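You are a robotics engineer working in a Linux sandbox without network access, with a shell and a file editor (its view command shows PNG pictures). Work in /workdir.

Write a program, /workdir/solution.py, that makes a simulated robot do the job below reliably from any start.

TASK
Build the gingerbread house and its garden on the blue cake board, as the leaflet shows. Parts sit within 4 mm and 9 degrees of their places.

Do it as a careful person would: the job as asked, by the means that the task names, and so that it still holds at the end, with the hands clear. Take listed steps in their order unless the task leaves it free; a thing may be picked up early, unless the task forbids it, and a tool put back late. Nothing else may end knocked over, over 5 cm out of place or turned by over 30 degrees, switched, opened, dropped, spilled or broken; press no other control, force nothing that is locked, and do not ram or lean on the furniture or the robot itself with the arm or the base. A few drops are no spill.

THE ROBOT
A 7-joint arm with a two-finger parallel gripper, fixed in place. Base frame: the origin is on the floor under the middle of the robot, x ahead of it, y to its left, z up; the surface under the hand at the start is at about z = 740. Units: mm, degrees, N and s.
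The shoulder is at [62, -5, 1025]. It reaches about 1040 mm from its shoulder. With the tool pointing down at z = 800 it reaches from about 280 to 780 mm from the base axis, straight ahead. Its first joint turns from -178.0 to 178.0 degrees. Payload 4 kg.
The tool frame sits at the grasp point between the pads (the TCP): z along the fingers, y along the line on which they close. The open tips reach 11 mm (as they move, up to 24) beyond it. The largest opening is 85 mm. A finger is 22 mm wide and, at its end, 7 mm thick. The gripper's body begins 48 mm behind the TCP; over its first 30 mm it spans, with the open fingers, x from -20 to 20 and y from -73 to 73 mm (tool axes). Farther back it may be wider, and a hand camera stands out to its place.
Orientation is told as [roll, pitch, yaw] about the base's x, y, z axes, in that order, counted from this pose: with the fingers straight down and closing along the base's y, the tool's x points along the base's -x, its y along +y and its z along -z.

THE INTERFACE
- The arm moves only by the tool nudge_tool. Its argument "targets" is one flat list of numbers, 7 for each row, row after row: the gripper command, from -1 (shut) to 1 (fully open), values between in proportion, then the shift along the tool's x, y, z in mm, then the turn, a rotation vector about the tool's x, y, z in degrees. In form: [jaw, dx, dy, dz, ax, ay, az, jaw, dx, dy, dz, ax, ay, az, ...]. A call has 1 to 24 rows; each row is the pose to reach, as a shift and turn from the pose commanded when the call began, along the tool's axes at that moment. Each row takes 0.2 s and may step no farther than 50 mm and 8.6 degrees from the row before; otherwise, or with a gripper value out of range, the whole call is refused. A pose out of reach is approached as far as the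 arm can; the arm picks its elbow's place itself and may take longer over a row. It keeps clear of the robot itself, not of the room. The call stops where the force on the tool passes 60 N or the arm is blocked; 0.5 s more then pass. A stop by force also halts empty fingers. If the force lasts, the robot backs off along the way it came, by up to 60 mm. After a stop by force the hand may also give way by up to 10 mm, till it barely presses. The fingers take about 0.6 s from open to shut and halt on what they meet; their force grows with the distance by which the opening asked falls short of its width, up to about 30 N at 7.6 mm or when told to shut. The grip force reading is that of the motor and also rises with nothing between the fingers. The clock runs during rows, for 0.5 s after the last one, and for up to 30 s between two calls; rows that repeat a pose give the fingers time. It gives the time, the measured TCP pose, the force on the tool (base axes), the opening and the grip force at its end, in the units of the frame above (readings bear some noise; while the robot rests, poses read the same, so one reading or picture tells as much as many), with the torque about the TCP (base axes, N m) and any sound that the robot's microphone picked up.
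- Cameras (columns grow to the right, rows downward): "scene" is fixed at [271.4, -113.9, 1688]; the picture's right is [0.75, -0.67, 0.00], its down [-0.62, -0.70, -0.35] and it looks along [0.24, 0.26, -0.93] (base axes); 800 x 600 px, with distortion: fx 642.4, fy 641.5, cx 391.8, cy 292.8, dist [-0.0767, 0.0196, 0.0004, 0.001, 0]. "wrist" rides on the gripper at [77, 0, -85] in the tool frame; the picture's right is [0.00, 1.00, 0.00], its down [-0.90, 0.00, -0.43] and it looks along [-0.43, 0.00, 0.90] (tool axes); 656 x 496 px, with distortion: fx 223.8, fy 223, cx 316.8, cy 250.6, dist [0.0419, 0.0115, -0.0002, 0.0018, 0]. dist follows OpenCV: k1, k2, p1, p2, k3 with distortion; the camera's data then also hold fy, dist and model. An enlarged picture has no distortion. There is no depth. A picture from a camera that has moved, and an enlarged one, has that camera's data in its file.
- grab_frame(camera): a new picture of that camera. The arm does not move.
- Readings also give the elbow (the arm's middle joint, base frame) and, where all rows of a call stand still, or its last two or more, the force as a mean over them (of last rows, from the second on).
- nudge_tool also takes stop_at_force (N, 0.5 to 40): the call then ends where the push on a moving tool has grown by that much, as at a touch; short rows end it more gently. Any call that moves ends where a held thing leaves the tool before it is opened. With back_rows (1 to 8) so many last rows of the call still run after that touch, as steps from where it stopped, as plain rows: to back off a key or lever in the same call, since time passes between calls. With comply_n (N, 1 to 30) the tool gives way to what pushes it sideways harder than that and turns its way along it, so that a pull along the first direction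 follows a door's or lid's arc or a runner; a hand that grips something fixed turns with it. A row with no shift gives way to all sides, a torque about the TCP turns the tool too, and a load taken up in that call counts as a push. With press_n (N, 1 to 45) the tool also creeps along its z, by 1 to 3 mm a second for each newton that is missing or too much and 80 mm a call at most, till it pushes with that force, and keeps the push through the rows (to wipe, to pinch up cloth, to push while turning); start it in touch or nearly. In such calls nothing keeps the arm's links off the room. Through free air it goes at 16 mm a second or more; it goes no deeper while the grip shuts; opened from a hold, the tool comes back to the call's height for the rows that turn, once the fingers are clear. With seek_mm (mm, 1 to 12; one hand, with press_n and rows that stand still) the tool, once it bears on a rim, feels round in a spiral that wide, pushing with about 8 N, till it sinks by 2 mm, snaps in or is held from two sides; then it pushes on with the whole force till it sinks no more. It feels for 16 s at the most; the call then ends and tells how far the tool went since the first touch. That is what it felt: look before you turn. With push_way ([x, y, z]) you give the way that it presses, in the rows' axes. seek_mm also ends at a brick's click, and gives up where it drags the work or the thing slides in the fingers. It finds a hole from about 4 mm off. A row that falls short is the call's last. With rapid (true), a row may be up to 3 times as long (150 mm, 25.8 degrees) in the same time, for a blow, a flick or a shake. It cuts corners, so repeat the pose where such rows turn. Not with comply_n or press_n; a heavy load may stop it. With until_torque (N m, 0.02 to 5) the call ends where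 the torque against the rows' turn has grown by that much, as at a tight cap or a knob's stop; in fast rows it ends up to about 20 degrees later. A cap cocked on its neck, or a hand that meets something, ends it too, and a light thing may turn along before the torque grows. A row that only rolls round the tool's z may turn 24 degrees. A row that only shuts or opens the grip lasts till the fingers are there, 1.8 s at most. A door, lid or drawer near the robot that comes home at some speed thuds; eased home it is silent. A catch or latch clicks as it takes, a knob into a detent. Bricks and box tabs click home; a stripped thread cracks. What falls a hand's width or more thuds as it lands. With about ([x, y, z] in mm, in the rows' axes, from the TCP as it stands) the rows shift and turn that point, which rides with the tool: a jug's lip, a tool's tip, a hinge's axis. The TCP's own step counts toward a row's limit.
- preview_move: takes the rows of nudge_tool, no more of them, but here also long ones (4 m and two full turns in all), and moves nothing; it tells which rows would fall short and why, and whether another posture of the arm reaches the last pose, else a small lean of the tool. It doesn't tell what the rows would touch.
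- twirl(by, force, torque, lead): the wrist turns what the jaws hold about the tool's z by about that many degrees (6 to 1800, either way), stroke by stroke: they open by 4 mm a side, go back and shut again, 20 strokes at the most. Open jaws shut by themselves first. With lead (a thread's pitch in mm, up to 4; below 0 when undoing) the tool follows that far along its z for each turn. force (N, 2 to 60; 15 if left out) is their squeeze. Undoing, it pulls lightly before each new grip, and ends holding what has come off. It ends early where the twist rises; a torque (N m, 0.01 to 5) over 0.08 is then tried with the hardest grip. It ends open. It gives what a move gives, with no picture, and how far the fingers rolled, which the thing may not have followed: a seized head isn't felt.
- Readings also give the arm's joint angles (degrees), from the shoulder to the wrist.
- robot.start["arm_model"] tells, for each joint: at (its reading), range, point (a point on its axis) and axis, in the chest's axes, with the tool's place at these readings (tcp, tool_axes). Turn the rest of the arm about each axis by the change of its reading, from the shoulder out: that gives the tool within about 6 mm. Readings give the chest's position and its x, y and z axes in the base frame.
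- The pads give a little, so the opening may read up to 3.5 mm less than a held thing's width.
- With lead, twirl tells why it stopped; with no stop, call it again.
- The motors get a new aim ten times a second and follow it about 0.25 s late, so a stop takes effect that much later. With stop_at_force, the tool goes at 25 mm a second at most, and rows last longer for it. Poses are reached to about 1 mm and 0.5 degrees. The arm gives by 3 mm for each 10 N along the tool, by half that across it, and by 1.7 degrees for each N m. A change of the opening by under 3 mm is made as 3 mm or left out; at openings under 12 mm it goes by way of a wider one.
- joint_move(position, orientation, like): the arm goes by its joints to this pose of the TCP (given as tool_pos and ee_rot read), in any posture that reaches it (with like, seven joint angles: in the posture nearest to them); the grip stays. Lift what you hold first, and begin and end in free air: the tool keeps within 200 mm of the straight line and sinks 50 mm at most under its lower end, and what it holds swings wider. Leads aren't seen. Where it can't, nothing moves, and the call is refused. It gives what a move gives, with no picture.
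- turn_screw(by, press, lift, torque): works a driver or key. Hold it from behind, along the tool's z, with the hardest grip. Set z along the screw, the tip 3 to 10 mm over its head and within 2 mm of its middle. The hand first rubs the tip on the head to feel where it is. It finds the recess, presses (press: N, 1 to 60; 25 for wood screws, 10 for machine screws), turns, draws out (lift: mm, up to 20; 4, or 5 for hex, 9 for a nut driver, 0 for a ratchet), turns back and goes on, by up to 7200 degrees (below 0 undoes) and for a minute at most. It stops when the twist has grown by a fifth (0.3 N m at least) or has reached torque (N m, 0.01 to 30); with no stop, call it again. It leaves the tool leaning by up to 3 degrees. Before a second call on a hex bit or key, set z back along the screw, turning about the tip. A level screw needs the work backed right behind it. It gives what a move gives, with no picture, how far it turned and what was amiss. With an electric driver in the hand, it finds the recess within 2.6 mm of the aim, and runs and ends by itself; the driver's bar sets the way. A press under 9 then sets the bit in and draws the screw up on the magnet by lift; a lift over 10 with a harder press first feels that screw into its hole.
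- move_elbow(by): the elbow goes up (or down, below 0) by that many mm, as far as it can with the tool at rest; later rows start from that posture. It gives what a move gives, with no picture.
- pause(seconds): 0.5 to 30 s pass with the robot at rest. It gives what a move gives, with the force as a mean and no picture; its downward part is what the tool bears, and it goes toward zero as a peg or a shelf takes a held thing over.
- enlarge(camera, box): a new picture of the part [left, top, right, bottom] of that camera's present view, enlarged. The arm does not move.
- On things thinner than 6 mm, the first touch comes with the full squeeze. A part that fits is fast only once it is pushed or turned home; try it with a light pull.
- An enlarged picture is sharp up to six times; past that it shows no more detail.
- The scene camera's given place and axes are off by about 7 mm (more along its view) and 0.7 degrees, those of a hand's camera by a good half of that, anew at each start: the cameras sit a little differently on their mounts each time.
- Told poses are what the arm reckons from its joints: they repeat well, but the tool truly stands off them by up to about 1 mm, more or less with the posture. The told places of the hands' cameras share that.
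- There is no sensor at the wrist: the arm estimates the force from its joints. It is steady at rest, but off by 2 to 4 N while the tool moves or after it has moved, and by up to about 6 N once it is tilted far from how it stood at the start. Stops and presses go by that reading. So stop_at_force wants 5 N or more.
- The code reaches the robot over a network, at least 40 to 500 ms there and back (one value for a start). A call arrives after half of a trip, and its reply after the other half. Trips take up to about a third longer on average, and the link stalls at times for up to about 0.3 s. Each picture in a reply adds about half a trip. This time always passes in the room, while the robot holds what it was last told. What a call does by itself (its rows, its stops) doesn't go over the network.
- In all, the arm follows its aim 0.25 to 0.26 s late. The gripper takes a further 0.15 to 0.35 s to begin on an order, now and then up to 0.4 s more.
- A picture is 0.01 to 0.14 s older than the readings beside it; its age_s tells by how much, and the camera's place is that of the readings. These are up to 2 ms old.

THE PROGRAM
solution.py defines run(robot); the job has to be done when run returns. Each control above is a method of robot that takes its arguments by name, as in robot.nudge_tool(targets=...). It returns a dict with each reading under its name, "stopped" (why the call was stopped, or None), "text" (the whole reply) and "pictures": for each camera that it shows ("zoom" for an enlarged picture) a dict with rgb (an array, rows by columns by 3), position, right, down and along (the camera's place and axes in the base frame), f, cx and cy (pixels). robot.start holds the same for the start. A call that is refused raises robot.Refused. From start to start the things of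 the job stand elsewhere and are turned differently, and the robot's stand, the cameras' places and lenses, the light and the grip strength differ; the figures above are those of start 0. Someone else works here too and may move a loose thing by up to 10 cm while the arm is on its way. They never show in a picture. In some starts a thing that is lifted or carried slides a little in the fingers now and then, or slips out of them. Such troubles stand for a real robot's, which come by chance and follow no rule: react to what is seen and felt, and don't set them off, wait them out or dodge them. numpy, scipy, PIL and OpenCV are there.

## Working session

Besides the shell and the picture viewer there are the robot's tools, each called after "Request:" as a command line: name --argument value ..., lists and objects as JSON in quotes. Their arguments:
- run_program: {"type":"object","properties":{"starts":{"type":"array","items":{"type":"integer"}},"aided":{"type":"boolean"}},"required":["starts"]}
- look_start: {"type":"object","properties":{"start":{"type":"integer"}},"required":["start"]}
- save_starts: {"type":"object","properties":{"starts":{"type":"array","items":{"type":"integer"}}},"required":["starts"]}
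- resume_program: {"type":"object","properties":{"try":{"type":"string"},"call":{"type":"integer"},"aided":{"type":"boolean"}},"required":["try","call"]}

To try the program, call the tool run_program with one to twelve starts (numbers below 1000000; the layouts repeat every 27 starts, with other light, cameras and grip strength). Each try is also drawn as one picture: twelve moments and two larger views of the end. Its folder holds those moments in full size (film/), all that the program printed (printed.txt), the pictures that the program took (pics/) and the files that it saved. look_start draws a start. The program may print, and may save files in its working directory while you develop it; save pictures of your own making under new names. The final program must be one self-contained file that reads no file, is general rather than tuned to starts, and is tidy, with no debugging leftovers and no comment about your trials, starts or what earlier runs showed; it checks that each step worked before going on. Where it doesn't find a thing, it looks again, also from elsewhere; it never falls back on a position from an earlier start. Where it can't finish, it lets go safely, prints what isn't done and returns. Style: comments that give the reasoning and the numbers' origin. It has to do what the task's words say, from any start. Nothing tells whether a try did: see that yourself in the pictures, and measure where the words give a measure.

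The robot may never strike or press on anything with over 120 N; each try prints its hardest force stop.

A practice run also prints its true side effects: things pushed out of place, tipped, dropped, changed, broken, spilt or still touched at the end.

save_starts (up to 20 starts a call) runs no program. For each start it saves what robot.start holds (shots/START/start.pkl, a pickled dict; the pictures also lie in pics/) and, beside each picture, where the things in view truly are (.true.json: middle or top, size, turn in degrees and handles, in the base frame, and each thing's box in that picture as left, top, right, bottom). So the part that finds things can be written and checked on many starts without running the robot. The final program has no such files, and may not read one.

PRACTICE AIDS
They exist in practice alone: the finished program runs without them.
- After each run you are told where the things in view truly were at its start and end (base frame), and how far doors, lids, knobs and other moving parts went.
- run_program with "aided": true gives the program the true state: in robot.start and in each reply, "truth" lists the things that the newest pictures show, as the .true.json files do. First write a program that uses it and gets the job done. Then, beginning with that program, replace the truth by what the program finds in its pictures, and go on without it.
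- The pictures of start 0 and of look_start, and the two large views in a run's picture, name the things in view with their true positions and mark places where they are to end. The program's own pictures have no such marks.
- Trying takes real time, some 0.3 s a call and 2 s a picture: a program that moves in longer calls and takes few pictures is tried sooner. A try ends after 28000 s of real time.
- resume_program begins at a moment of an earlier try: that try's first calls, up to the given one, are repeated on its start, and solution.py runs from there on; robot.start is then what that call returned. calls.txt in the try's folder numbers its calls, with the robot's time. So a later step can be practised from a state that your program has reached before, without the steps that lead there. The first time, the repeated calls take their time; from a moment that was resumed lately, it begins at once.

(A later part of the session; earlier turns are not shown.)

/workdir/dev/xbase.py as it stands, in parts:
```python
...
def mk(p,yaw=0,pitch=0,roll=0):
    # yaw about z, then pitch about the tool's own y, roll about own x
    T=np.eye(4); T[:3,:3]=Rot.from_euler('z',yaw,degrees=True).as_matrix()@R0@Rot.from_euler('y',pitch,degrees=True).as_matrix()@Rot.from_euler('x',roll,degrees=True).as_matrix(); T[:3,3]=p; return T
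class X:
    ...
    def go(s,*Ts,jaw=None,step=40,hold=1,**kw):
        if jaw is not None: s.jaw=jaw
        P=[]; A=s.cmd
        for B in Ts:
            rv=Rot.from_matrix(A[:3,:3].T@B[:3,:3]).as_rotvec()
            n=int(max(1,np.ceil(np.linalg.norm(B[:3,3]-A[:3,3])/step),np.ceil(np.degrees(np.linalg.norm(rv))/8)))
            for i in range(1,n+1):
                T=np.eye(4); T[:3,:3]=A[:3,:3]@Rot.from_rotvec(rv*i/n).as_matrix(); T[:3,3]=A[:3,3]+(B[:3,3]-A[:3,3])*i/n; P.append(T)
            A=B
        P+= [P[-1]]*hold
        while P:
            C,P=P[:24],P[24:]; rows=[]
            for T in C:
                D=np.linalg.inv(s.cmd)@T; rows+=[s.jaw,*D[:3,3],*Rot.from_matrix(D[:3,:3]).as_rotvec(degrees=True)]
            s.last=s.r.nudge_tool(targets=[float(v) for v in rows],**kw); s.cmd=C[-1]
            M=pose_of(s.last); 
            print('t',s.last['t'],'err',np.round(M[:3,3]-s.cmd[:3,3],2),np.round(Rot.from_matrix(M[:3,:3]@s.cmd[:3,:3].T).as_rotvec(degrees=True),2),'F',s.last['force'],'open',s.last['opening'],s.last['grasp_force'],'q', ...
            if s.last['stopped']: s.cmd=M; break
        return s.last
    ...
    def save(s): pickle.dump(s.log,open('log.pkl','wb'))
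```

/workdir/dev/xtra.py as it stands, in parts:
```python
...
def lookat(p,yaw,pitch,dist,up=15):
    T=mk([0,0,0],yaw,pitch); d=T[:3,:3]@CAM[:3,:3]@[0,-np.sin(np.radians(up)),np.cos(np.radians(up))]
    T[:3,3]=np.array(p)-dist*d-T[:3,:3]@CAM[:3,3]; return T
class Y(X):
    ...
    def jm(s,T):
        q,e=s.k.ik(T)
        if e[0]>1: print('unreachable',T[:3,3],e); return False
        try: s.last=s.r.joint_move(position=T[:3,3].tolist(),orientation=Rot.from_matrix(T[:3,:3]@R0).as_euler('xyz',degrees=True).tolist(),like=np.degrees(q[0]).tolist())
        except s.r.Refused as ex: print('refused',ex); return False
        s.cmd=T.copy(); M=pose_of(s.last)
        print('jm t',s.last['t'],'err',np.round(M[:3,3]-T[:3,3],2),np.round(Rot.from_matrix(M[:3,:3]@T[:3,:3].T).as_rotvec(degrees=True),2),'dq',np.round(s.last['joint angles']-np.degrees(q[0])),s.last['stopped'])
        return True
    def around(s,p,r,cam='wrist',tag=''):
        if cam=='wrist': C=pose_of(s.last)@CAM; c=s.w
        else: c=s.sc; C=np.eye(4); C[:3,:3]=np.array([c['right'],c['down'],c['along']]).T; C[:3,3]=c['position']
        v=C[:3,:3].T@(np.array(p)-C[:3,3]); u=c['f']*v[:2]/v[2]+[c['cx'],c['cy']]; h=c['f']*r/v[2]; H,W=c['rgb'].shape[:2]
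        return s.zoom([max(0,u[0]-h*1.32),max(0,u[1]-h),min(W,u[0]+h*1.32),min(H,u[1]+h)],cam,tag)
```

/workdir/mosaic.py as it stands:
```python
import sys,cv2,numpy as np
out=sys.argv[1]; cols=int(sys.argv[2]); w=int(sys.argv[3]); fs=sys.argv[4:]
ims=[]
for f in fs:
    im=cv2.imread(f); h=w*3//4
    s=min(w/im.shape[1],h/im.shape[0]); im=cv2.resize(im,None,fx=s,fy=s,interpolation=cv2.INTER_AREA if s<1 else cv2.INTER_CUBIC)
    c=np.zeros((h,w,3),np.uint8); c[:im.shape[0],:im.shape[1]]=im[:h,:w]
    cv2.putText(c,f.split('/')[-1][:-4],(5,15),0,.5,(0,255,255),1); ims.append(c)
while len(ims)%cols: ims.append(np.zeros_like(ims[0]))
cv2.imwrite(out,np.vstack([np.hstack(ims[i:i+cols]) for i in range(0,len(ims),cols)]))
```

Request:
run_program --starts '[6]'

```text
start 6: the program ran to its end; ended at 83 s after 41 calls; force stops 0; side effects: none; picture: runs/006_start6/film.png
truly, at the start (base frame, mm): blue cake board middle [578.0, 207.0, 754.0], turned -88.0 degrees; gingerbread window gable middle [578.0, 429.0, 803.0], turned -92.0 degrees; gingerbread door gable middle [623.0, 427.0, 803.0], turned -92.0 degrees; gingerbread side piece middle [353.0, 436.0, 781.0], turned -92.0 degrees; gingerbread side piece middle [398.0, 435.0, 781.0], turned -92.0 degrees; gingerbread roof piece middle [478.0, -18.0, 762.0], turned 0.0 degrees; gingerbread roof piece middle [570.0, -18.0, 762.0], turned 0.0 degrees; gingerbread chimney middle [648.0, -18.0, 768.0], turned -90.0 degrees; forked tree half middle [488.0, 432.0, 783.0], turned -92.0 degrees; pointed tree half middle [533.0, 430.0, 793.0], turned -92.0 degrees; gingerbread figure middle [443.0, 433.0, 783.0], turned -92.0 degrees; red lollipop middle [647.0, -66.0, 784.0], turned -90.0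 degrees; yellow lollipop middle [650.0, 27.0, 784.0], turned -90.0 degrees; gingerbread fence middle [373.0, -18.0, 766.0], turned -90.0 degrees; gingerbread fence middle [415.0, -18.0, 766.0], turned -90.0 degrees; peg block middle [380.0, -180.0, 760.0], turned -90.0 degrees
truly, at the end (base frame, mm): blue cake board middle [578.0, 207.0, 754.0], turned -88.0 degrees; gingerbread window gable middle [578.0, 429.0, 803.0], turned -92.0 degrees; gingerbread door gable middle [623.0, 427.0, 803.0], turned -92.0 degrees; gingerbread side piece middle [353.0, 436.0, 781.0], turned -92.0 degrees; gingerbread side piece middle [398.0, 435.0, 781.0], turned -92.0 degrees; gingerbread roof piece middle [478.0, -18.0, 762.0], turned 0.0 degrees; gingerbread roof piece middle [570.0, -18.0, 762.0], turned 0.0 degrees; gingerbread chimney middle [648.0, -18.0, 768.0], turned -90.0 degrees; forked tree half middle [488.0, 432.0, 783.0], turned -92.0 degrees; pointed tree half middle [533.0, 430.0, 793.0], turned -92.0 degrees; gingerbread figure middle [443.0, 433.0, 783.0], turned -92.0 degrees; red lollipop middle [647.0, -66.0, 784.0], turned -90.0 degrees; yellow lollipop middle [650.0, 27.0, 784.0], turned -90.0 degrees; gingerbread fence middle [373.0, -18.0, 766.0], turned -90.0 degrees; gingerbread fence middle [415.0, -18.0, 766.0], turned -90.0 degrees; slotted holder middle [488.0, 432.0, 749.0], turned -92.0 degrees
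t 1.2 err [-0.2  0.3  0. ] [-0.1 -0.   0.1] F [0.1, -0.5, -1.3] open 85.1 0.0 q [19.8, 13.7, 43.8, 84.1, -9.4, 85.9, -156.1] None []
jm t 17.6 err [ 0.1 -0.1  0.6] [-0.08  0.29 -0.1 ] dq [ 2. -0.  2.  0. -0.  0. -1.] None
t 19.3 err [ 0.2 -0.1  0.6] [-0.08  0.29 -0.1 ] F [-1.7, 0.1, -1.6] open 85.1 0.1 q [27.5, 21.2, 0.9, 126.6, -122.4, 71.5, 152.8] None []
t 22.2 err [ 0.2 -0.2  0.3] [-0.1   0.01 -0.1 ] F [-1.7, -0.2, -1.9] open 30.4 0.0 q [27.5, 21.2, 0.9, 126.5, -122.3, 71.4, 153.0] None []
t 24.8 err [ 0.2 -0.2  0.3] [-0.1   0.01 -0.1 ] F [-1.6, -0.1, -1.9] open 0.0 16.5 q [27.5, 21.2, 0.9, 126.5, -122.3, 71.4, 153.0] None []
unreachable [ 400.  450. 1150.] [217.01619238]
t 27.5 err [ 0.2 -0.2  0.3] [-0.1   0.01 -0.1 ] F [-1.7, -0.2, -2.0] open 85.1 0.0 q [27.5, 21.2, 0.9, 126.5, -122.3, 71.4, 153.0] None []
jm t 41.8 err [0.3 0.2 0.2] [0.3 0.1 0.2] dq [ 1. -0.  2.  0. -1.  0.  1.] None
jm t 45.0 err [-0.48 -0.31 -0.11] [ 0.09  0.2  -0.23] dq [-0.  0. -1. -0.  1.  0. -0.] None
jm t 47.9 err [ 0.5  -0.28  0.29] [ 0.   -0.1   0.12] dq [ 1. -0.  1.  0. -1. -0.  1.] None
jm t 51.7 err [-0.1  -0.42 -0.15] [ 0.  -0.   0.1] dq [-1.  0. -2. -0.  1. -0. -1.] None
jm t 54.5 err [-0.2   0.2   0.69] [0.14 0.   0.02] dq [ 1. -0.  1.  0. -1. -0.  1.] None
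jm t 58.3 err [0.18 0.2  0.29] [0.  0.  0.1] dq [ 0. -0.  0.  0. -0.  0.  0.] None
jm t 62.5 err [ 0.55 -0.1  -0.05] [ 0.1  -0.   -0.03] dq [-1.  0. -2. -0.  1. -0. -1.] None
jm t 66.2 err [0.   0.3  0.09] [-0.21  0.21  0.1 ] dq [-1.  0. -2. -0.  2.  0. -1.] None
jm t 70.0 err [-0.1   0.48 -0.21] [-0.2  0.  -0.2] dq [-1.  0. -1. -0.  1. -0. -1.] None
jm t 73.5 err [ 0.3   0.42 -0.05] [-0.1 -0.   0.2] dq [ 0. -0.  0. -0. -0.  0.  0.] None
jm t 78.9 err [ 0.13 -0.01 -0.51] [-0.05 -0.09  0.1 ] dq [-0. -0. -1.  0.  1. -0. -0.] None
jm t 82.2 err [-0.03  0.56 -0.05] [-0.  -0.  -0.1] dq [ 2. -0.  2.  0. -2. -0.  2.] None
```

```bash
cd /workdir; d=$(ls -d runs/* | tail -1); echo $d; cat $d/printed.txt | cut -c1-200; python3 mosaic.py pics/a.png 3 640 $(ls $d/pics/*zoom.png | head -6)
```

```text
runs/006_start6
t 1.2 err [-0.2  0.3  0. ] [-0.1 -0.   0.1] F [0.1, -0.5, -1.3] open 85.1 0.0 q [19.8, 13.7, 43.8, 84.1, -9.4, 85.9, -156.1] None []
jm t 17.6 err [ 0.1 -0.1  0.6] [-0.08  0.29 -0.1 ] dq [ 2. -0.  2.  0. -0.  0. -1.] None
t 19.3 err [ 0.2 -0.1  0.6] [-0.08  0.29 -0.1 ] F [-1.7, 0.1, -1.6] open 85.1 0.1 q [27.5, 21.2, 0.9, 126.6, -122.4, 71.5, 152.8] None []
t 22.2 err [ 0.2 -0.2  0.3] [-0.1   0.01 -0.1 ] F [-1.7, -0.2, -1.9] open 30.4 0.0 q [27.5, 21.2, 0.9, 126.5, -122.3, 71.4, 153.0] None []
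t 24.8 err [ 0.2 -0.2  0.3] [-0.1   0.01 -0.1 ] F [-1.6, -0.1, -1.9] open 0.0 16.5 q [27.5, 21.2, 0.9, 126.5, -122.3, 71.4, 153.0] None []
unreachable [ 400.  450. 1150.] [217.01619238]
t 27.5 err [ 0.2 -0.2  0.3] [-0.1   0.01 -0.1 ] F [-1.7, -0.2, -2.0] open 85.1 0.0 q [27.5, 21.2, 0.9, 126.5, -122.3, 71.4, 153.0] None []
jm t 41.8 err [0.3 0.2 0.2] [0.3 0.1 0.2] dq [ 1. -0.  2.  0. -1.  0.  1.] None
jm t 45.0 err [-0.48 -0.31 -0.11] [ 0.09  0.2  -0.23] dq [-0.  0. -1. -0.  1.  0. -0.] None
jm t 47.9 err [ 0.5  -0.28  0.29] [ 0.   -0.1   0.12] dq [ 1. -0.  1.  0. -1. -0.  1.] None
jm t 51.7 err [-0.1  -0.42 -0.15] [ 0.  -0.   0.1] dq [-1.  0. -2. -0.  1. -0. -1.] None
jm t 54.5 err [-0.2   0.2   0.69] [0.14 0.   0.02] dq [ 1. -0.  1.  0. -1. -0.  1.] None
jm t 58.3 err [0.18 0.2  0.29] [0.  0.  0.1] dq [ 0. -0.  0.  0. -0.  0.  0.] None
jm t 62.5 err [ 0.55 -0.1  -0.05] [ 0.1  -0.   -0.03] dq [-1.  0. -2. -0.  1. -0. -1.] None
jm t 66.2 err [0.   0.3  0.09] [-0.21  0.21  0.1 ] dq [-1.  0. -2. -0.  2.  0. -1.] None
jm t 70.0 err [-0.1   0.48 -0.21] [-0.2  0.  -0.2] dq [-1.  0. -1. -0.  1. -0. -1.] None
jm t 73.5 err [ 0.3   0.42 -0.05] [-0.1 -0.   0.2] dq [ 0. -0.  0. -0. -0.  0.  0.] None
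jm t 78.9 err [ 0.13 -0.01 -0.51] [-0.05 -0.09  0.1 ] dq [-0. -0. -1.  0.  1. -0. -0.] None
jm t 82.2 err [-0.03  0.56 -0.05] [-0.  -0.  -0.1] dq [ 2. -0.  2.  0. -2. -0.  2.] None
```

View /workdir/pics/a.png

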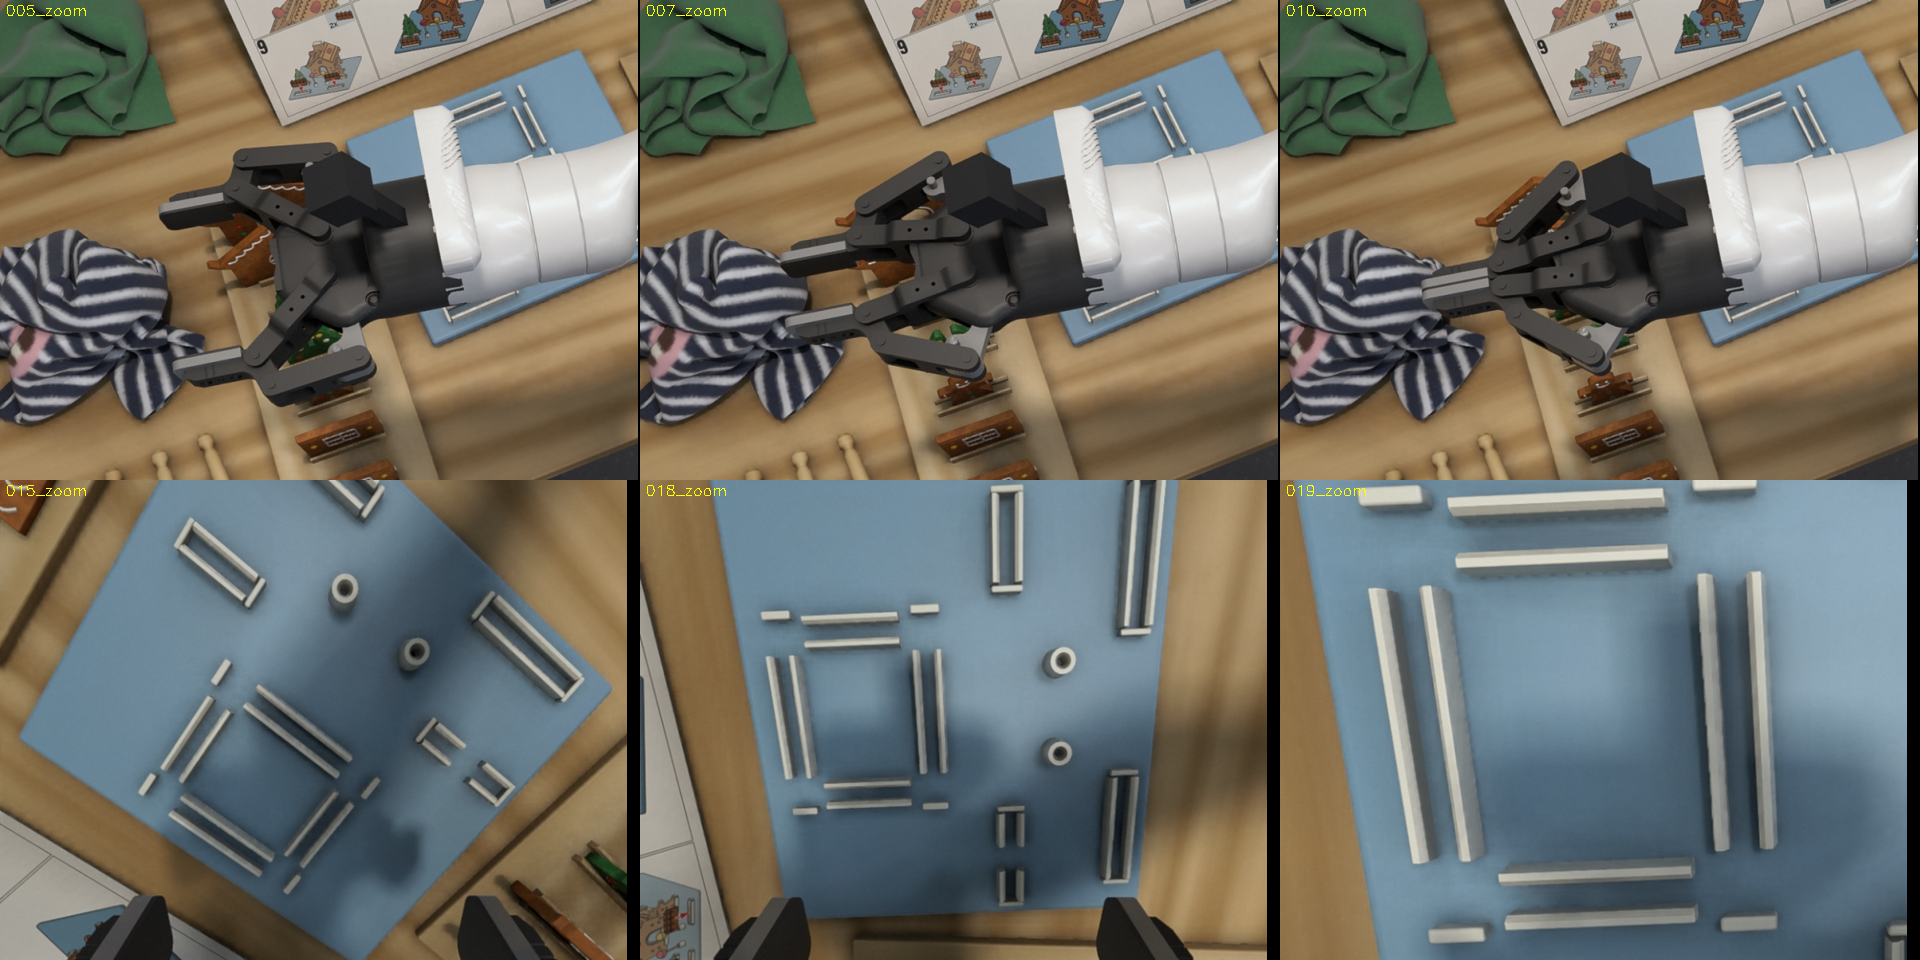

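```bash
cd /workdir; sed -i "s/^            print('t',/            plog('t',/" dev/xbase.py; sed -i "s/print('jm t'/plog('jm t'/" dev/xtra.py; cat >> dev/xbase.py <<'EOF'
def plog(*a):
    with open('log.txt','a') as f: print(*a,file=f)
EOF
cat dev/xbase.py dev/kin.py dev/xtra.py > solution.py; cat >> solution.py <<'EOF'
def run(robot):
    x=Y(robot); tr=robot.start['truth']
    g=lambda n:[t for t in tr if n in t['name']]
    B=np.array(g('board')[0]['centre'])
    x.around(B,170,'scene','board'); x.around([520,340,780],190,'scene','slotted')
    x.jm(mk([450,0,1050],90))
    for yaw,pitch in ((40,10),(90,-10),(180,0),(270,-10)):
        if x.jm(lookat(B,yaw,pitch,240)): x.around(B,150,tag='board')
    # leaflet plan
    if x.jm(lookat([B[0]+200,B[1]-130,800],0,-35,200)):
        x.around([B[0]+200,B[1]-130,800],110,tag='leaflet')
    x.jm(mk([450,0,1050],90))
    for p,views in (([420,-112,760],((30,-10),(90,0),(180,0),(270,0))),([600,-112,760],((30,-10),(90,0),(180,0),(270,0)))):
        for yaw,pitch in views:
            if x.jm(lookat(p,yaw,pitch,215)): x.around(p,125,tag='flat')
    for p,views in (([580,338,790],((50,-10),(90,0),(180,0),(270,0))),([430,338,780],((60,-10),(90,0),(180,0),(270,0)))):
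        for yaw,pitch in views:
            if x.jm(lookat(p,yaw,pitch,225)): x.around(p,125,tag='slotted')
    for n in ('side','figure','forked','pointed','window','door','fence'):
        t=g(n)[0]; c=np.array(t['centre']); top=t['foot_top_z'][1]
        yaw=90 if n=='fence' else 270
        p=np.array([c[0],c[1],top+(10 if n in('fence','side') else 5)])
        x.go(x.cmd,jaw=-0.5)
        x.jm(mk(p+[0,0,80],yaw)); x.go(mk(p+[0,0,40],yaw)); x.go(mk(p,yaw),step=10); x.around(p-[0,0,20],60,tag='pre '+n)
        x.go(mk(p,yaw),jaw=-1,hold=4); x.around(p-[0,0,20],60,tag='grip '+n)
        x.go(mk(p+[0,0,25],yaw),step=8); x.go(mk(p+[0,0,100],yaw)); x.around(p+[0,0,70],60,tag='held '+n)
        x.jm(mk([480,p[1]*.7,1060],yaw))
        z=np.array([.85,.4,0]); z/=np.linalg.norm(z); P=np.array([580,250,1170.]); y=x.sc['position']-P; y/=np.linalg.norm(y); z=z-y*(z@y); z/=np.linalg.norm(z); z=z-np.array([0,0,.5]); z/=np.linalg.norm(z); y=y-z*(z@y); y/=np.linalg.norm(y)
        if n!='fence': y=-y
        T=np.eye(4); T[:3,:3]=np.array([np.cross(y,z),y,z]).T; T[:3,3]=P
        if x.jm(T): x.around(P+z*t['size'][2]/2,t['size'][2]/2+25,'scene','show '+n)
        x.jm(mk([480,p[1]*.7,1060],yaw))
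        x.jm(mk(p+[0,0,100],yaw)); x.go(mk(p+[0,0,15],yaw)); x.go(mk(p+[0,0,0.5],yaw),step=4,stop_at_force=8); x.go(x.cmd,jaw=-0.5,hold=3); x.go(mk(p+[0,0,90],yaw))
        if n=='door': x.jm(mk([480,200,1000],180))
    x.save()
EOF
```

```text
(no output)
```

Request:
run_program --starts '[16]' --aided true

```text
start 16: the program ran to its end; ended at 466 s after 178 calls; force stops 0; side effects: gable door broken; gable back broken; tree low broken; tree top broken; figure broken; wall broken; picture: runs/007_start16/film.png
truly, at the start (base frame, mm): blue cake board middle [537.0, 121.0, 754.0], turned -88.0 degrees; gingerbread window gable middle [603.0, 338.0, 803.0], turned -90.0 degrees; gingerbread door gable middle [648.0, 338.0, 803.0], turned -90.0 degrees; gingerbread side piece middle [378.0, 338.0, 781.0], turned -90.0 degrees; gingerbread side piece middle [423.0, 338.0, 781.0], turned -90.0 degrees; gingerbread roof piece middle [496.0, -112.0, 762.0], turned 1.0 degrees; gingerbread roof piece middle [588.0, -111.0, 762.0], turned 1.0 degrees; gingerbread chimney middle [666.0, -109.0, 768.0], turned -89.0 degrees; forked tree half middle [513.0, 338.0, 783.0], turned -90.0 degrees; pointed tree half middle [558.0, 338.0, 793.0], turned -90.0 degrees; gingerbread figure middle [468.0, 338.0, 783.0], turned -90.0 degrees; red lollipop middle [666.0, -157.0, 784.0], turned -89.0 degrees; yellow lollipop middle [667.0, -64.0, 784.0], turned -89.0 degrees; gingerbread fence middle [391.0, -114.0, 766.0], turned -89.0 degrees; gingerbread fence middle [433.0, -113.0, 766.0], turned -89.0 degrees; peg block middle [380.0, -280.0, 760.0], turned -90.0 degrees
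truly, at the end (base frame, mm): blue cake board middle [537.0, 121.0, 754.0], turned -88.0 degrees; gingerbread window gable middle [604.0, 337.0, 803.0], turned -90.0 degrees; gingerbread door gable middle [648.0, 338.0, 803.0], turned -90.0 degrees; gingerbread side piece middle [-8853.0, -7996.0, -59969.0], turned -90.0 degrees; gingerbread side piece middle [423.0, 338.0, 781.0], turned -90.0 degrees; gingerbread roof piece middle [496.0, -112.0, 762.0], turned 1.0 degrees; gingerbread roof piece middle [588.0, -111.0, 762.0], turned 1.0 degrees; gingerbread chimney middle [666.0, -110.0, 768.0], turned -89.0 degrees; forked tree half middle [-4853.0, -7998.0, -59967.0], turned -90.0 degrees; pointed tree half middle [559.0, 334.0, 793.0], turned -90.0 degrees; gingerbread figure middle [-6853.0, -7997.0, -59967.0], turned -90.0 degrees; red lollipop middle [666.0, -157.0, 784.0], turned -89.0 degrees; yellow lollipop middle [667.0, -65.0, 784.0], turned -89.0 degrees; gingerbread fence middle [391.0, -114.0, 766.0], turned -90.0 degrees; gingerbread fence middle [433.0, -113.0, 766.0], turned -89.0 degrees; flat holder middle [531.0, -112.0, 752.0], turned -89.0 degrees
unreachable [ 580.  250. 1170.] [246.25778744]
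```

```bash
cd /workdir; d=$(ls -d runs/* | tail -1); echo $d; grep -v '^jm' $d/log.txt | cut -c1-170 | head -30; python3 - <<EOF
import pickle,cv2
L=pickle.load(open('$d/log.pkl','rb'))
import os; os.makedirs('$d/v',exist_ok=True)
for i,e in enumerate(L): cv2.imwrite('$d/v/%02d_%s.png'%(i,e['tag'].replace(' ','_')),e['pic']['rgb'][...,::-1])
EOF
ls $d/v; python3 mosaic.py pics/a.png 4 480 $d/v/*show* $d/v/*leaf*
```

```text
runs/007_start16
t 159.2 err [0.2  0.1  0.07] [ 0.   0.  -0.1] F [0.1, 1.4, -2.1] open 21.6 0.0 q [39.3, 29.8, 0.3, 91.6, -0.2, 58.5, 51.0] None []
t 162.2 err [0.2 0.2 0. ] [ 0.   0.  -0.1] F [-1.8, -0.8, -0.6] open 21.6 0.0 q [46.0, 32.8, -0.9, 98.4, 0.7, 48.8, 42.7] None []
t 164.2 err [-0.5 -0.4  0.1] [ 0.   0.  -0.1] F [-1.4, -0.2, -1.3] open 21.6 0.0 q [45.9, 36.6, -1.1, 100.8, 1.0, 42.6, 42.4] None []
t 167.2 err [-0.4 -0.4  0.3] [-0.  -0.1 -0.1] F [-1.3, -0.2, -1.4] open 0.0 23.0 q [45.9, 36.5, -1.1, 100.8, 1.0, 42.6, 42.4] None []
t 169.9 err [-0.5  0.2  0.2] [-0.  -0.1 -0.1] F [0.1, 1.2, -2.3] open 0.0 22.8 q [45.7, 34.1, -1.3, 99.5, 1.1, 46.3, 42.3] None []
t 171.5 err [-0.2 -0.2  0.7] [ 0.1 -0.1 -0.1] F [-0.7, 0.0, -1.0] open 0.0 22.5 q [45.2, 27.8, -2.0, 93.9, 1.1, 58.2, 42.3] None []
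t 196.5 err [-0.1  0.3 -0.1] [ 0.1 -0.1  0.2] F [-0.9, 0.8, -2.8] open 0.0 22.4 q [45.4, 35.1, -1.8, 100.0, 1.5, 44.7, 42.3] None []
t 198.5 err [-0.4 -0.2  0.2] [ 0.1 -0.1  0.2] F [-0.8, -0.3, -0.9] open 0.0 22.9 q [45.3, 36.5, -1.9, 100.9, 1.6, 42.4, 42.2] None []
t 200.7 err [-0.3 -0.2  0.4] [ 0.2 -0.1  0.2] F [-0.8, -0.4, -0.8] open 20.8 0.1 q [45.3, 36.5, -1.9, 100.9, 1.6, 42.4, 42.2] None []
t 202.5 err [-0.3  0.2  0.2] [ 0.2 -0.1  0.2] F [-1.5, -0.1, -0.7] open 20.8 0.0 q [44.7, 28.6, -2.9, 94.9, 1.6, 56.4, 42.2] None []
t 203.8 err [-0.3  0.3 -0.2] [ 0.1 -0.1  0.2] F [-1.5, -0.1, -0.7] open 20.8 0.1 q [44.7, 28.6, -2.8, 94.8, 1.6, 56.4, 42.2] None []
t 207.0 err [ 0.1 -0.1 -0.1] [ 0.1 -0.1  0.2] F [-0.6, 1.1, -1.5] open 20.8 0.1 q [37.8, 39.9, -2.8, 84.4, 2.1, 55.7, 49.1] None []
t 209.0 err [ 0.4  0.  -0.7] [ 0.1 -0.1  0.2] F [-1.8, 1.2, -0.8] open 20.8 0.0 q [38.6, 43.2, -1.4, 86.6, 1.2, 50.1, 49.8] None []
t 212.1 err [ 0.5  0.  -0.3] [ 0.2 -0.1  0.2] F [-1.9, 1.4, -0.7] open 8.9 27.6 q [38.6, 43.1, -1.4, 86.6, 1.2, 50.1, 49.9] None []
t 214.8 err [ 0.2 -0.2  0.1] [ 0.2 -0.1  0.2] F [-0.6, -0.8, -2.9] open 8.9 27.9 q [38.5, 40.9, -1.6, 85.4, 1.2, 53.5, 49.8] None []
t 216.4 err [0.3 0.4 0.8] [ 0.2 -0.1  0.2] F [-0.4, -0.2, -2.0] open 8.9 28.1 q [38.2, 35.7, -2.2, 79.8, 1.4, 64.4, 49.6] None []
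t 241.2 err [-0.2  0.  -0.2] [-0.  -0.1 -0.2] F [-0.4, -0.1, -1.7] open 8.9 28.0 q [38.6, 41.9, -1.5, 85.8, 1.3, 52.2, 49.3] None []
t 243.2 err [-0.1  0.   0.2] [-0.  -0.1 -0.2] F [-2.0, 1.0, -1.6] open 8.9 27.9 q [38.6, 43.1, -1.5, 86.5, 1.4, 50.3, 49.2] None []
t 245.5 err [0.  0.  0.5] [-0.  -0.1 -0.2] F [-1.9, 1.0, -1.2] open 21.6 0.0 q [38.6, 43.1, -1.5, 86.5, 1.4, 50.4, 49.2] None []
t 247.3 err [-0.3  0.5  0.6] [ 0.1 -0.1 -0.2] F [-0.6, 0.2, -1.0] open 21.6 0.0 q [38.2, 36.3, -2.3, 80.6, 1.6, 63.0, 49.1] None []
t 248.7 err [-0.3  0.6  0.1] [-0.  -0.1 -0.2] F [-0.5, 0.2, -1.0] open 21.6 0.1 q [38.2, 36.4, -2.3, 80.5, 1.6, 63.0, 49.1] None []
t 251.6 err [-0.1 -0.3  0.3] [-0.  -0.1 -0.2] F [-1.0, 1.1, -1.5] open 21.6 0.0 q [35.2, 44.0, -2.5, 75.9, 2.0, 60.0, 51.8] None []
t 253.6 err [-0.5  0.1 -0.6] [ 0.   0.  -0.1] F [-1.0, 0.1, -0.2] open 21.6 0.1 q [35.9, 47.1, -1.3, 78.2, 1.2, 54.7, 52.3] None []
t 256.7 err [-0.3  0.1 -0.3] [-0.  -0.1 -0.2] F [-0.9, 0.0, -0.1] open 9.2 27.6 q [35.9, 47.1, -1.4, 78.2, 1.2, 54.7, 52.3] None []
t 259.4 err [-0.3 -0.1  0.2] [-0.  -0.1 -0.2] F [-0.2, 1.2, -2.3] open 9.2 27.8 q [35.8, 45.1, -1.6, 76.8, 1.3, 58.0, 52.3] None []
t 261.0 err [ 0.4 -0.3  0.6] [ 0.1 -0.1 -0.2] F [0.1, 1.5, -1.1] open 9.2 28.0 q [35.4, 40.3, -2.1, 71.1, 1.5, 68.5, 52.3] None []
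t 285.6 err [0.1 0.1 0. ] [-0.2  0.   0. ] F [0.1, -1.2, -1.4] open 9.2 28.0 q [35.8, 46.0, -1.7, 77.2, 1.6, 56.9, 52.2] None []
t 287.6 err [0.  0.2 0.1] [-0.2  0.   0. ] F [0.0, -0.3, -0.8] open 9.2 27.7 q [35.7, 47.2, -1.7, 77.8, 1.7, 55.1, 52.1] None []
t 289.7 err [-0.1  0.1  0. ] [-0.2  0.   0. ] F [0.0, -0.2, -0.5] open 20.8 0.0 q [35.7, 47.2, -1.7, 77.8, 1.7, 55.1, 52.1] None []
t 291.6 err [-0.3 -0.2  0.4] [-0.1  0.   0. ] F [-1.5, -0.5, -1.7] open 20.8 0.1 q [35.4, 41.0, -2.5, 71.9, 1.9, 67.3, 52.0] None []
00_board.png
01_slotted.png
02_board.png
03_board.png
04_board.png
05_board.png
06_leaflet.png
07_flat.png
08_flat.png
09_flat.png
10_flat.png
11_flat.png
12_flat.png
13_flat.png
14_flat.png
15_slotted.png
16_slotted.png
17_slotted.png
18_slotted.png
19_slotted.png
20_slotted.png
21_slotted.png
22_slotted.png
23_pre_side.png
24_grip_side.png
25_held_side.png
26_show_side.png
27_pre_figure.png
28_grip_figure.png
29_held_figure.png
30_show_figure.png
31_pre_forked.png
32_grip_forked.png
33_held_forked.png
34_show_forked.png
35_pre_pointed.png
36_grip_pointed.png
37_held_pointed.png
38_show_pointed.png
39_pre_window.png
40_grip_window.png
41_held_window.png
42_show_window.png
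43_pre_door.png
44_grip_door.png
45_held_door.png
46_show_door.png
47_pre_fence.png
48_grip_fence.png
49_held_fence.png
```

View /workdir/pics/a.png

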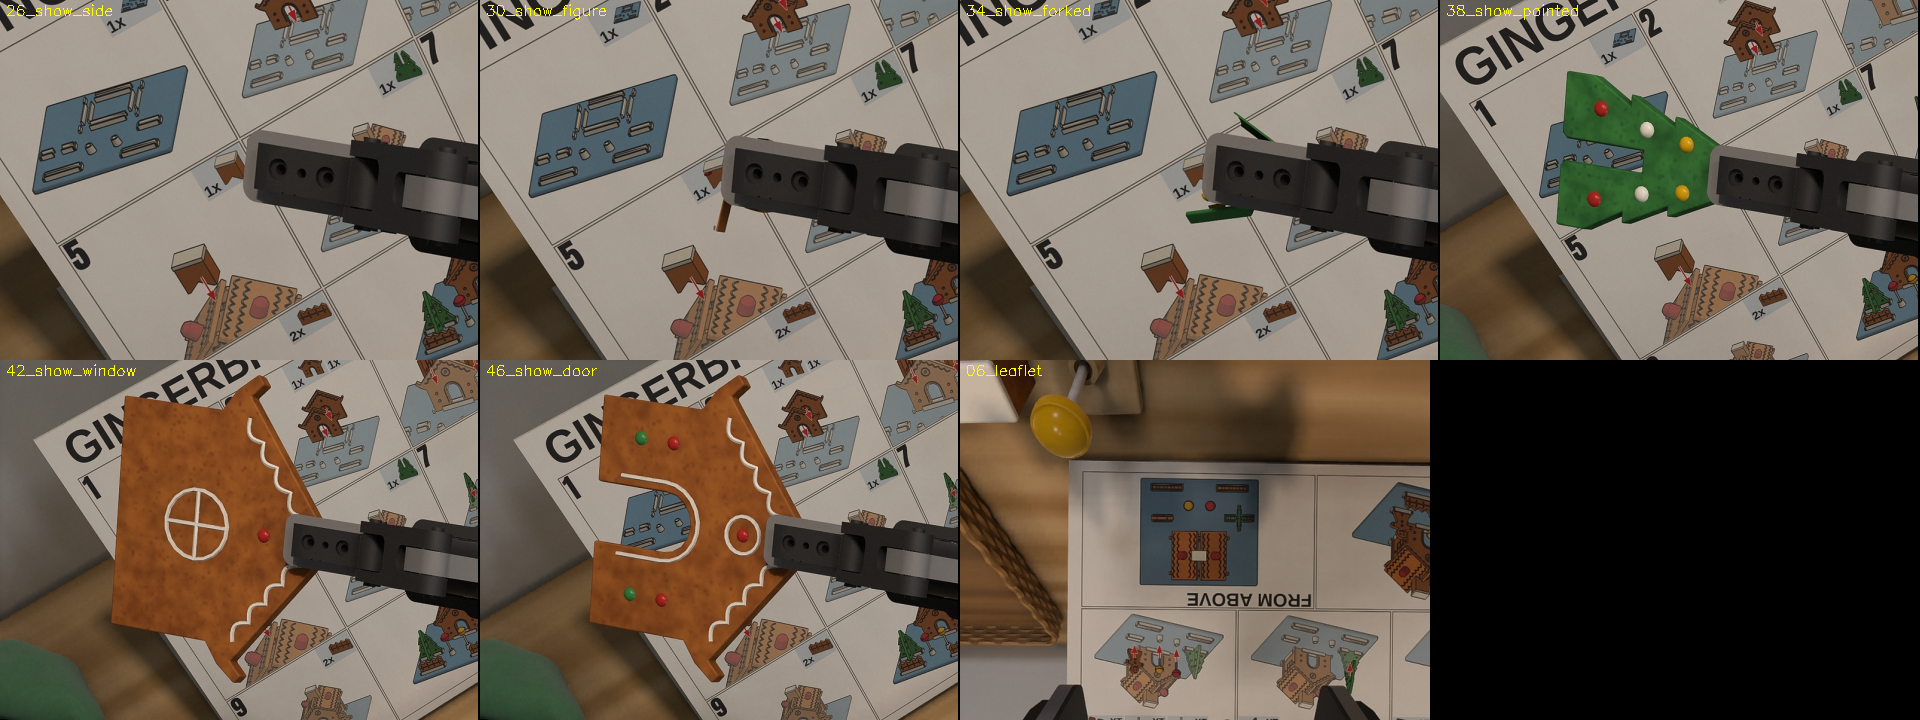

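```bash
cd /workdir; d=runs/007_start16; grep -v '^jm' $d/log.txt | cut -c1-110 | awk '{print}' | sed -n '31,80p' | grep -v 'open 2[01]'; python3 mosaic.py pics/a.png 3 560 $d/v/{23,24,25,27,28,29,31,32,33,47,48,49}*; sed -n '50,66p' $d/calls.txt
```

```text
t 301.0 err [-0.3  0.  -0.2] [-0.2  0.   0. ] F [-1.7, 0.3, -1.2] open 6.8 28.0 q [33.5, 50.1, -1.4, 67.2, 1.4
t 303.7 err [0.1 0.9 0.6] [-0.1  0.   0. ] F [-0.4, -1.0, -2.9] open 6.8 28.0 q [33.4, 48.6, -1.6, 65.4, 1.4, 
t 305.3 err [ 0.1 -0.6  0.5] [-0.2  0.   0. ] F [-1.0, -1.0, -1.0] open 6.8 27.1 q [33.2, 44.8, -2.0, 58.6, 1.
t 330.0 err [ 0.2  0.3 -0.3] [0.  0.1 0. ] F [-0.6, -0.6, -1.0] open 6.8 28.2 q [34.0, 49.2, 0.0, 66.2, 0.0, 6
t 331.9 err [0.2 0.  1.4] [0.1 0.1 0. ] F [0.2, -0.1, 2.6] open 6.8 27.8 q [33.9, 50.0, -0.2, 67.0, 0.0, 63.0,
t 345.9 err [-0.3  0.3 -0.3] [0.1 0.1 0. ] F [-1.4, -0.5, 0.4] open 6.8 28.2 q [31.3, 54.3, -1.1, 54.3, 0.8, 7
t 348.6 err [-0.1  0.1  0.1] [0.1 0.1 0. ] F [0.2, 0.0, -1.5] open 6.8 27.9 q [31.2, 53.1, -1.2, 52.1, 0.9, 74
t 350.1 err [0.2 0.  0.2] [0.1 0.1 0. ] F [-0.4, 0.2, -2.1] open 6.8 27.7 q [31.2, 50.9, -1.5, 42.8, 1.0, 86.4
t 375.6 err [ 0.3  0.  -0.7] [-0.1  0.   0. ] F [-1.4, -0.6, -1.5] open 6.8 27.8 q [31.4, 53.7, -1.0, 52.8, 0.
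t 377.5 err [ 0.  -0.1 -0.4] [-0.1  0.1 -0. ] F [-0.8, 0.3, -0.1] open 6.8 27.7 q [31.4, 54.4, -1.0, 54.0, 1.0
t 391.6 err [-0.2  0.2  0.3] [-0.1  0.   0. ] F [-0.4, 0.2, -0.8] open 6.8 28.4 q [29.4, 61.4, -1.5, 38.8, 1.4
t 394.3 err [-0.1  0.1  0.6] [-0.1  0.   0. ] F [-1.3, 0.5, -1.8] open 6.8 27.9 q [29.4, 60.6, -1.6, 35.9, 1.5
t 395.9 err [ 0.  -0.5 -0.1] [-0.1  0.   0. ] F [-1.4, 0.3, 0.4] open 6.8 28.0 q [29.5, 60.7, -1.6, 22.2, 1.5,
t 423.0 err [-0.3  0.   0.1] [0.  0.1 0. ] F [-0.4, 0.8, -0.2] open 6.8 27.8 q [29.6, 60.8, -0.5, 37.3, 0.4, 8
t 425.0 err [-0.1  0.1  2.3] [-0.  -0.1  0. ] F [-0.8, 0.7, 2.4] open 6.8 27.3 q [29.7, 61.2, -0.5, 38.8, 0.5,
t 445.9 err [-0.5  0.3 -0.2] [0.1 0.  0.2] F [-0.4, -0.2, 0.0] open 6.8 28.3 q [-18.0, 30.7, 1.7, 123.9, -2.2,
t 448.6 err [0.1 0.2 0.1] [0.1 0.  0.2] F [-0.5, -1.0, -1.1] open 6.8 27.4 q [-17.6, 27.1, 2.2, 122.7, -2.1, 3
t 450.2 err [-0.2 -0.9  0. ] [0.1 0.  0.2] F [0.2, 0.7, -1.6] open 6.8 27.8 q [-18.3, 17.8, 1.4, 117.4, -0.7, 
t 459.7 err [0.  0.  0.2] [0.  0.  0.2] F [-0.8, 0.4, -1.1] open 6.8 27.9 q [-18.3, 28.5, 1.2, 123.2, -1.4, 28
t 461.7 err [-0.1  0.2 -0.1] [0.1 0.  0.2] F [-1.5, 0.8, -0.9] open 6.8 28.0 q [-18.4, 30.7, 1.2, 123.8, -1.6,
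50 164.2 s nudge_tool
51 164.6 s enlarge
52 167.2 s nudge_tool
53 167.7 s enlarge
54 169.9 s nudge_tool
55 171.5 s nudge_tool
56 171.9 s enlarge
57 174.6 s joint_move
58 183.1 s joint_move
59 183.5 s enlarge
60 192.3 s joint_move
61 194.7 s joint_move
62 196.5 s nudge_tool
63 198.5 s nudge_tool
64 200.7 s nudge_tool
65 202.5 s nudge_tool
66 203.8 s nudge_tool
```

View /workdir/pics/a.png

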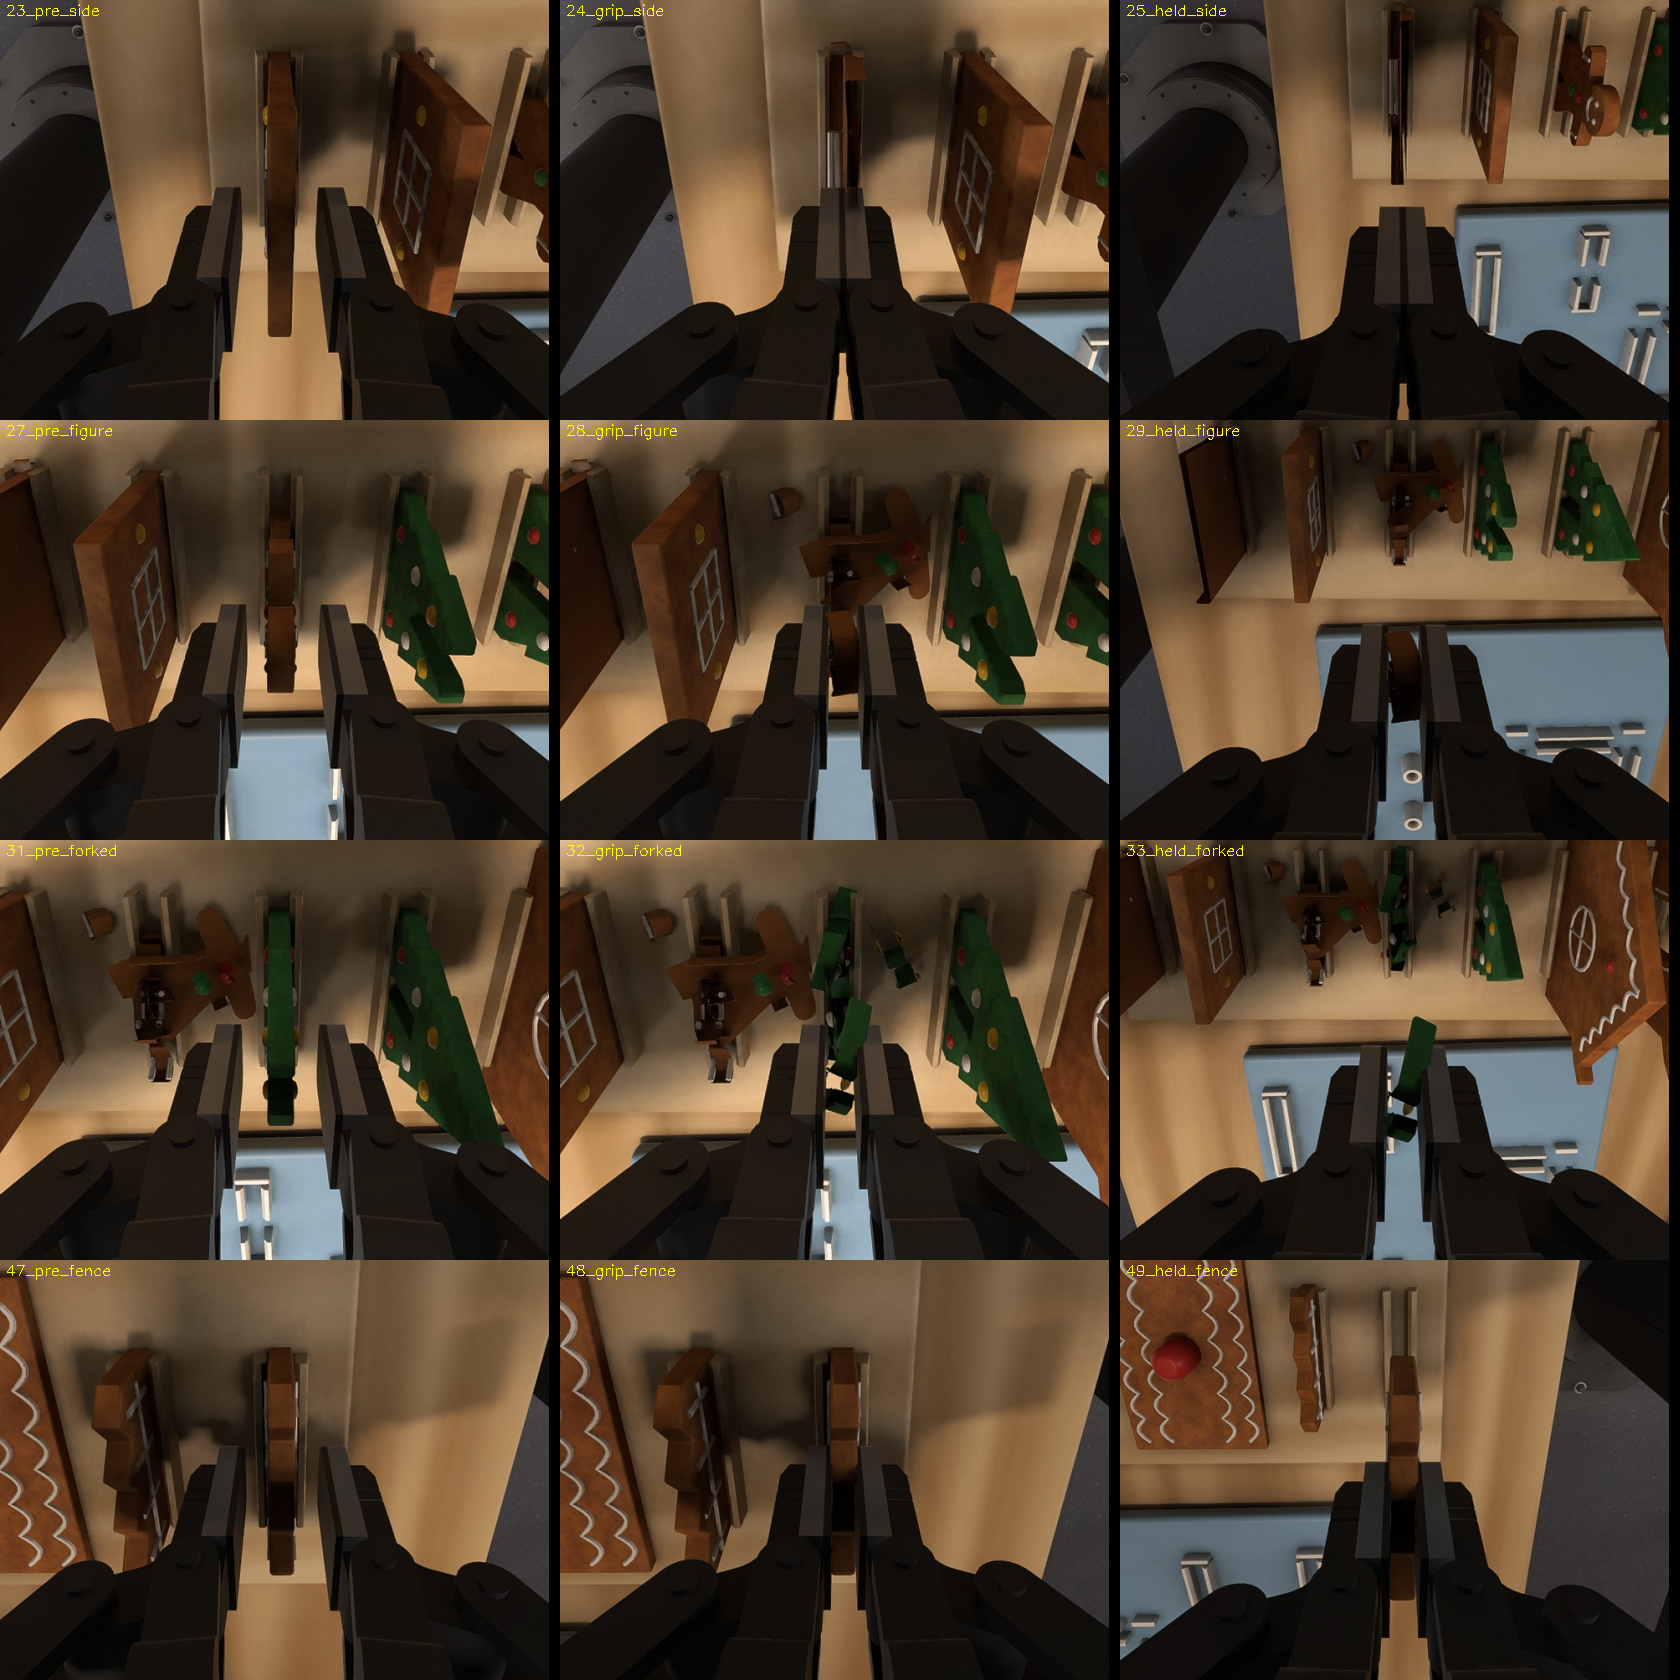

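```bash
cd /workdir; cat dev/xbase.py dev/kin.py dev/xtra.py > solution.py; cat >> solution.py <<'EOF'
def run(robot):
    x=Y(robot); tr=robot.start['truth']
    g=lambda n:[t for t in tr if n in t['name']]
    J=lambda w:2*w/85-1
    x.go(x.cmd,jaw=J(16))
    x.jm(mk([450,100,1000],270))
    for n,i,w,show in (('side',0,6.0,1),('side',1,5.0,0),('figure',0,5.5,1),('forked',0,4.5,1),('pointed',0,4,0),('window',0,3,0),('door',0,2,0),('fence',0,5,1),('fence',1,6.5,0)):
        t=g(n)[i]; c=np.array(t['centre']); top=t['foot_top_z'][1]
        yaw=270
        p=np.array([c[0],c[1],top+(12 if n in('fence','side','figure','forked') else 5)])
        x.go(mk(p+[0,0,75],yaw),mk(p+[0,0,30],yaw),jaw=J(16)); x.go(mk(p,yaw),step=10)
        r=x.go(mk(p,yaw),jaw=J(w),hold=4); print(n,w,'open',r['opening'],r['grasp_force'],r['force'],[l for l in r['text'].split('\n') if 'sound' in l or 'heard' in l]); x.around(p-[0,0,20],60,tag='grip '+n)
        r=x.go(mk(p+[0,0,25],yaw),step=8); print('   lifted',r['opening'],r['grasp_force'])
        if show:
            x.go(mk(p+[0,0,100],yaw))
            x.jm(mk([480,p[1]*.7,1060],yaw))
            z=np.array([.85,.4,0]); z/=np.linalg.norm(z); P=np.array([580,250,1170.]); y=x.sc['position']-P; y/=np.linalg.norm(y); z=z-y*(z@y); z/=np.linalg.norm(z); z=z-np.array([0,0,.5]); z/=np.linalg.norm(z); y=y-z*(z@y); y/=np.linalg.norm(y)
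            y=-y
            T=np.eye(4); T[:3,:3]=np.array([np.cross(y,z),y,z]).T; T[:3,3]=P
            if x.jm(T): x.around(P+z*(t['size'][2]/2+10),55,'scene','show '+n)
            x.jm(mk([480,p[1]*.7,1060],yaw))
            x.jm(mk(p+[0,0,100],yaw)); x.go(mk(p+[0,0,15],yaw))
        x.go(mk(p+[0,0,1],yaw),step=4,stop_at_force=8); x.go(x.cmd,jaw=J(16),hold=3); x.go(mk(p+[0,0,75],yaw))
        if n=='door': x.go(mk([480,200,950],yaw))
    x.save()
EOF
```

```text
(no output)
```

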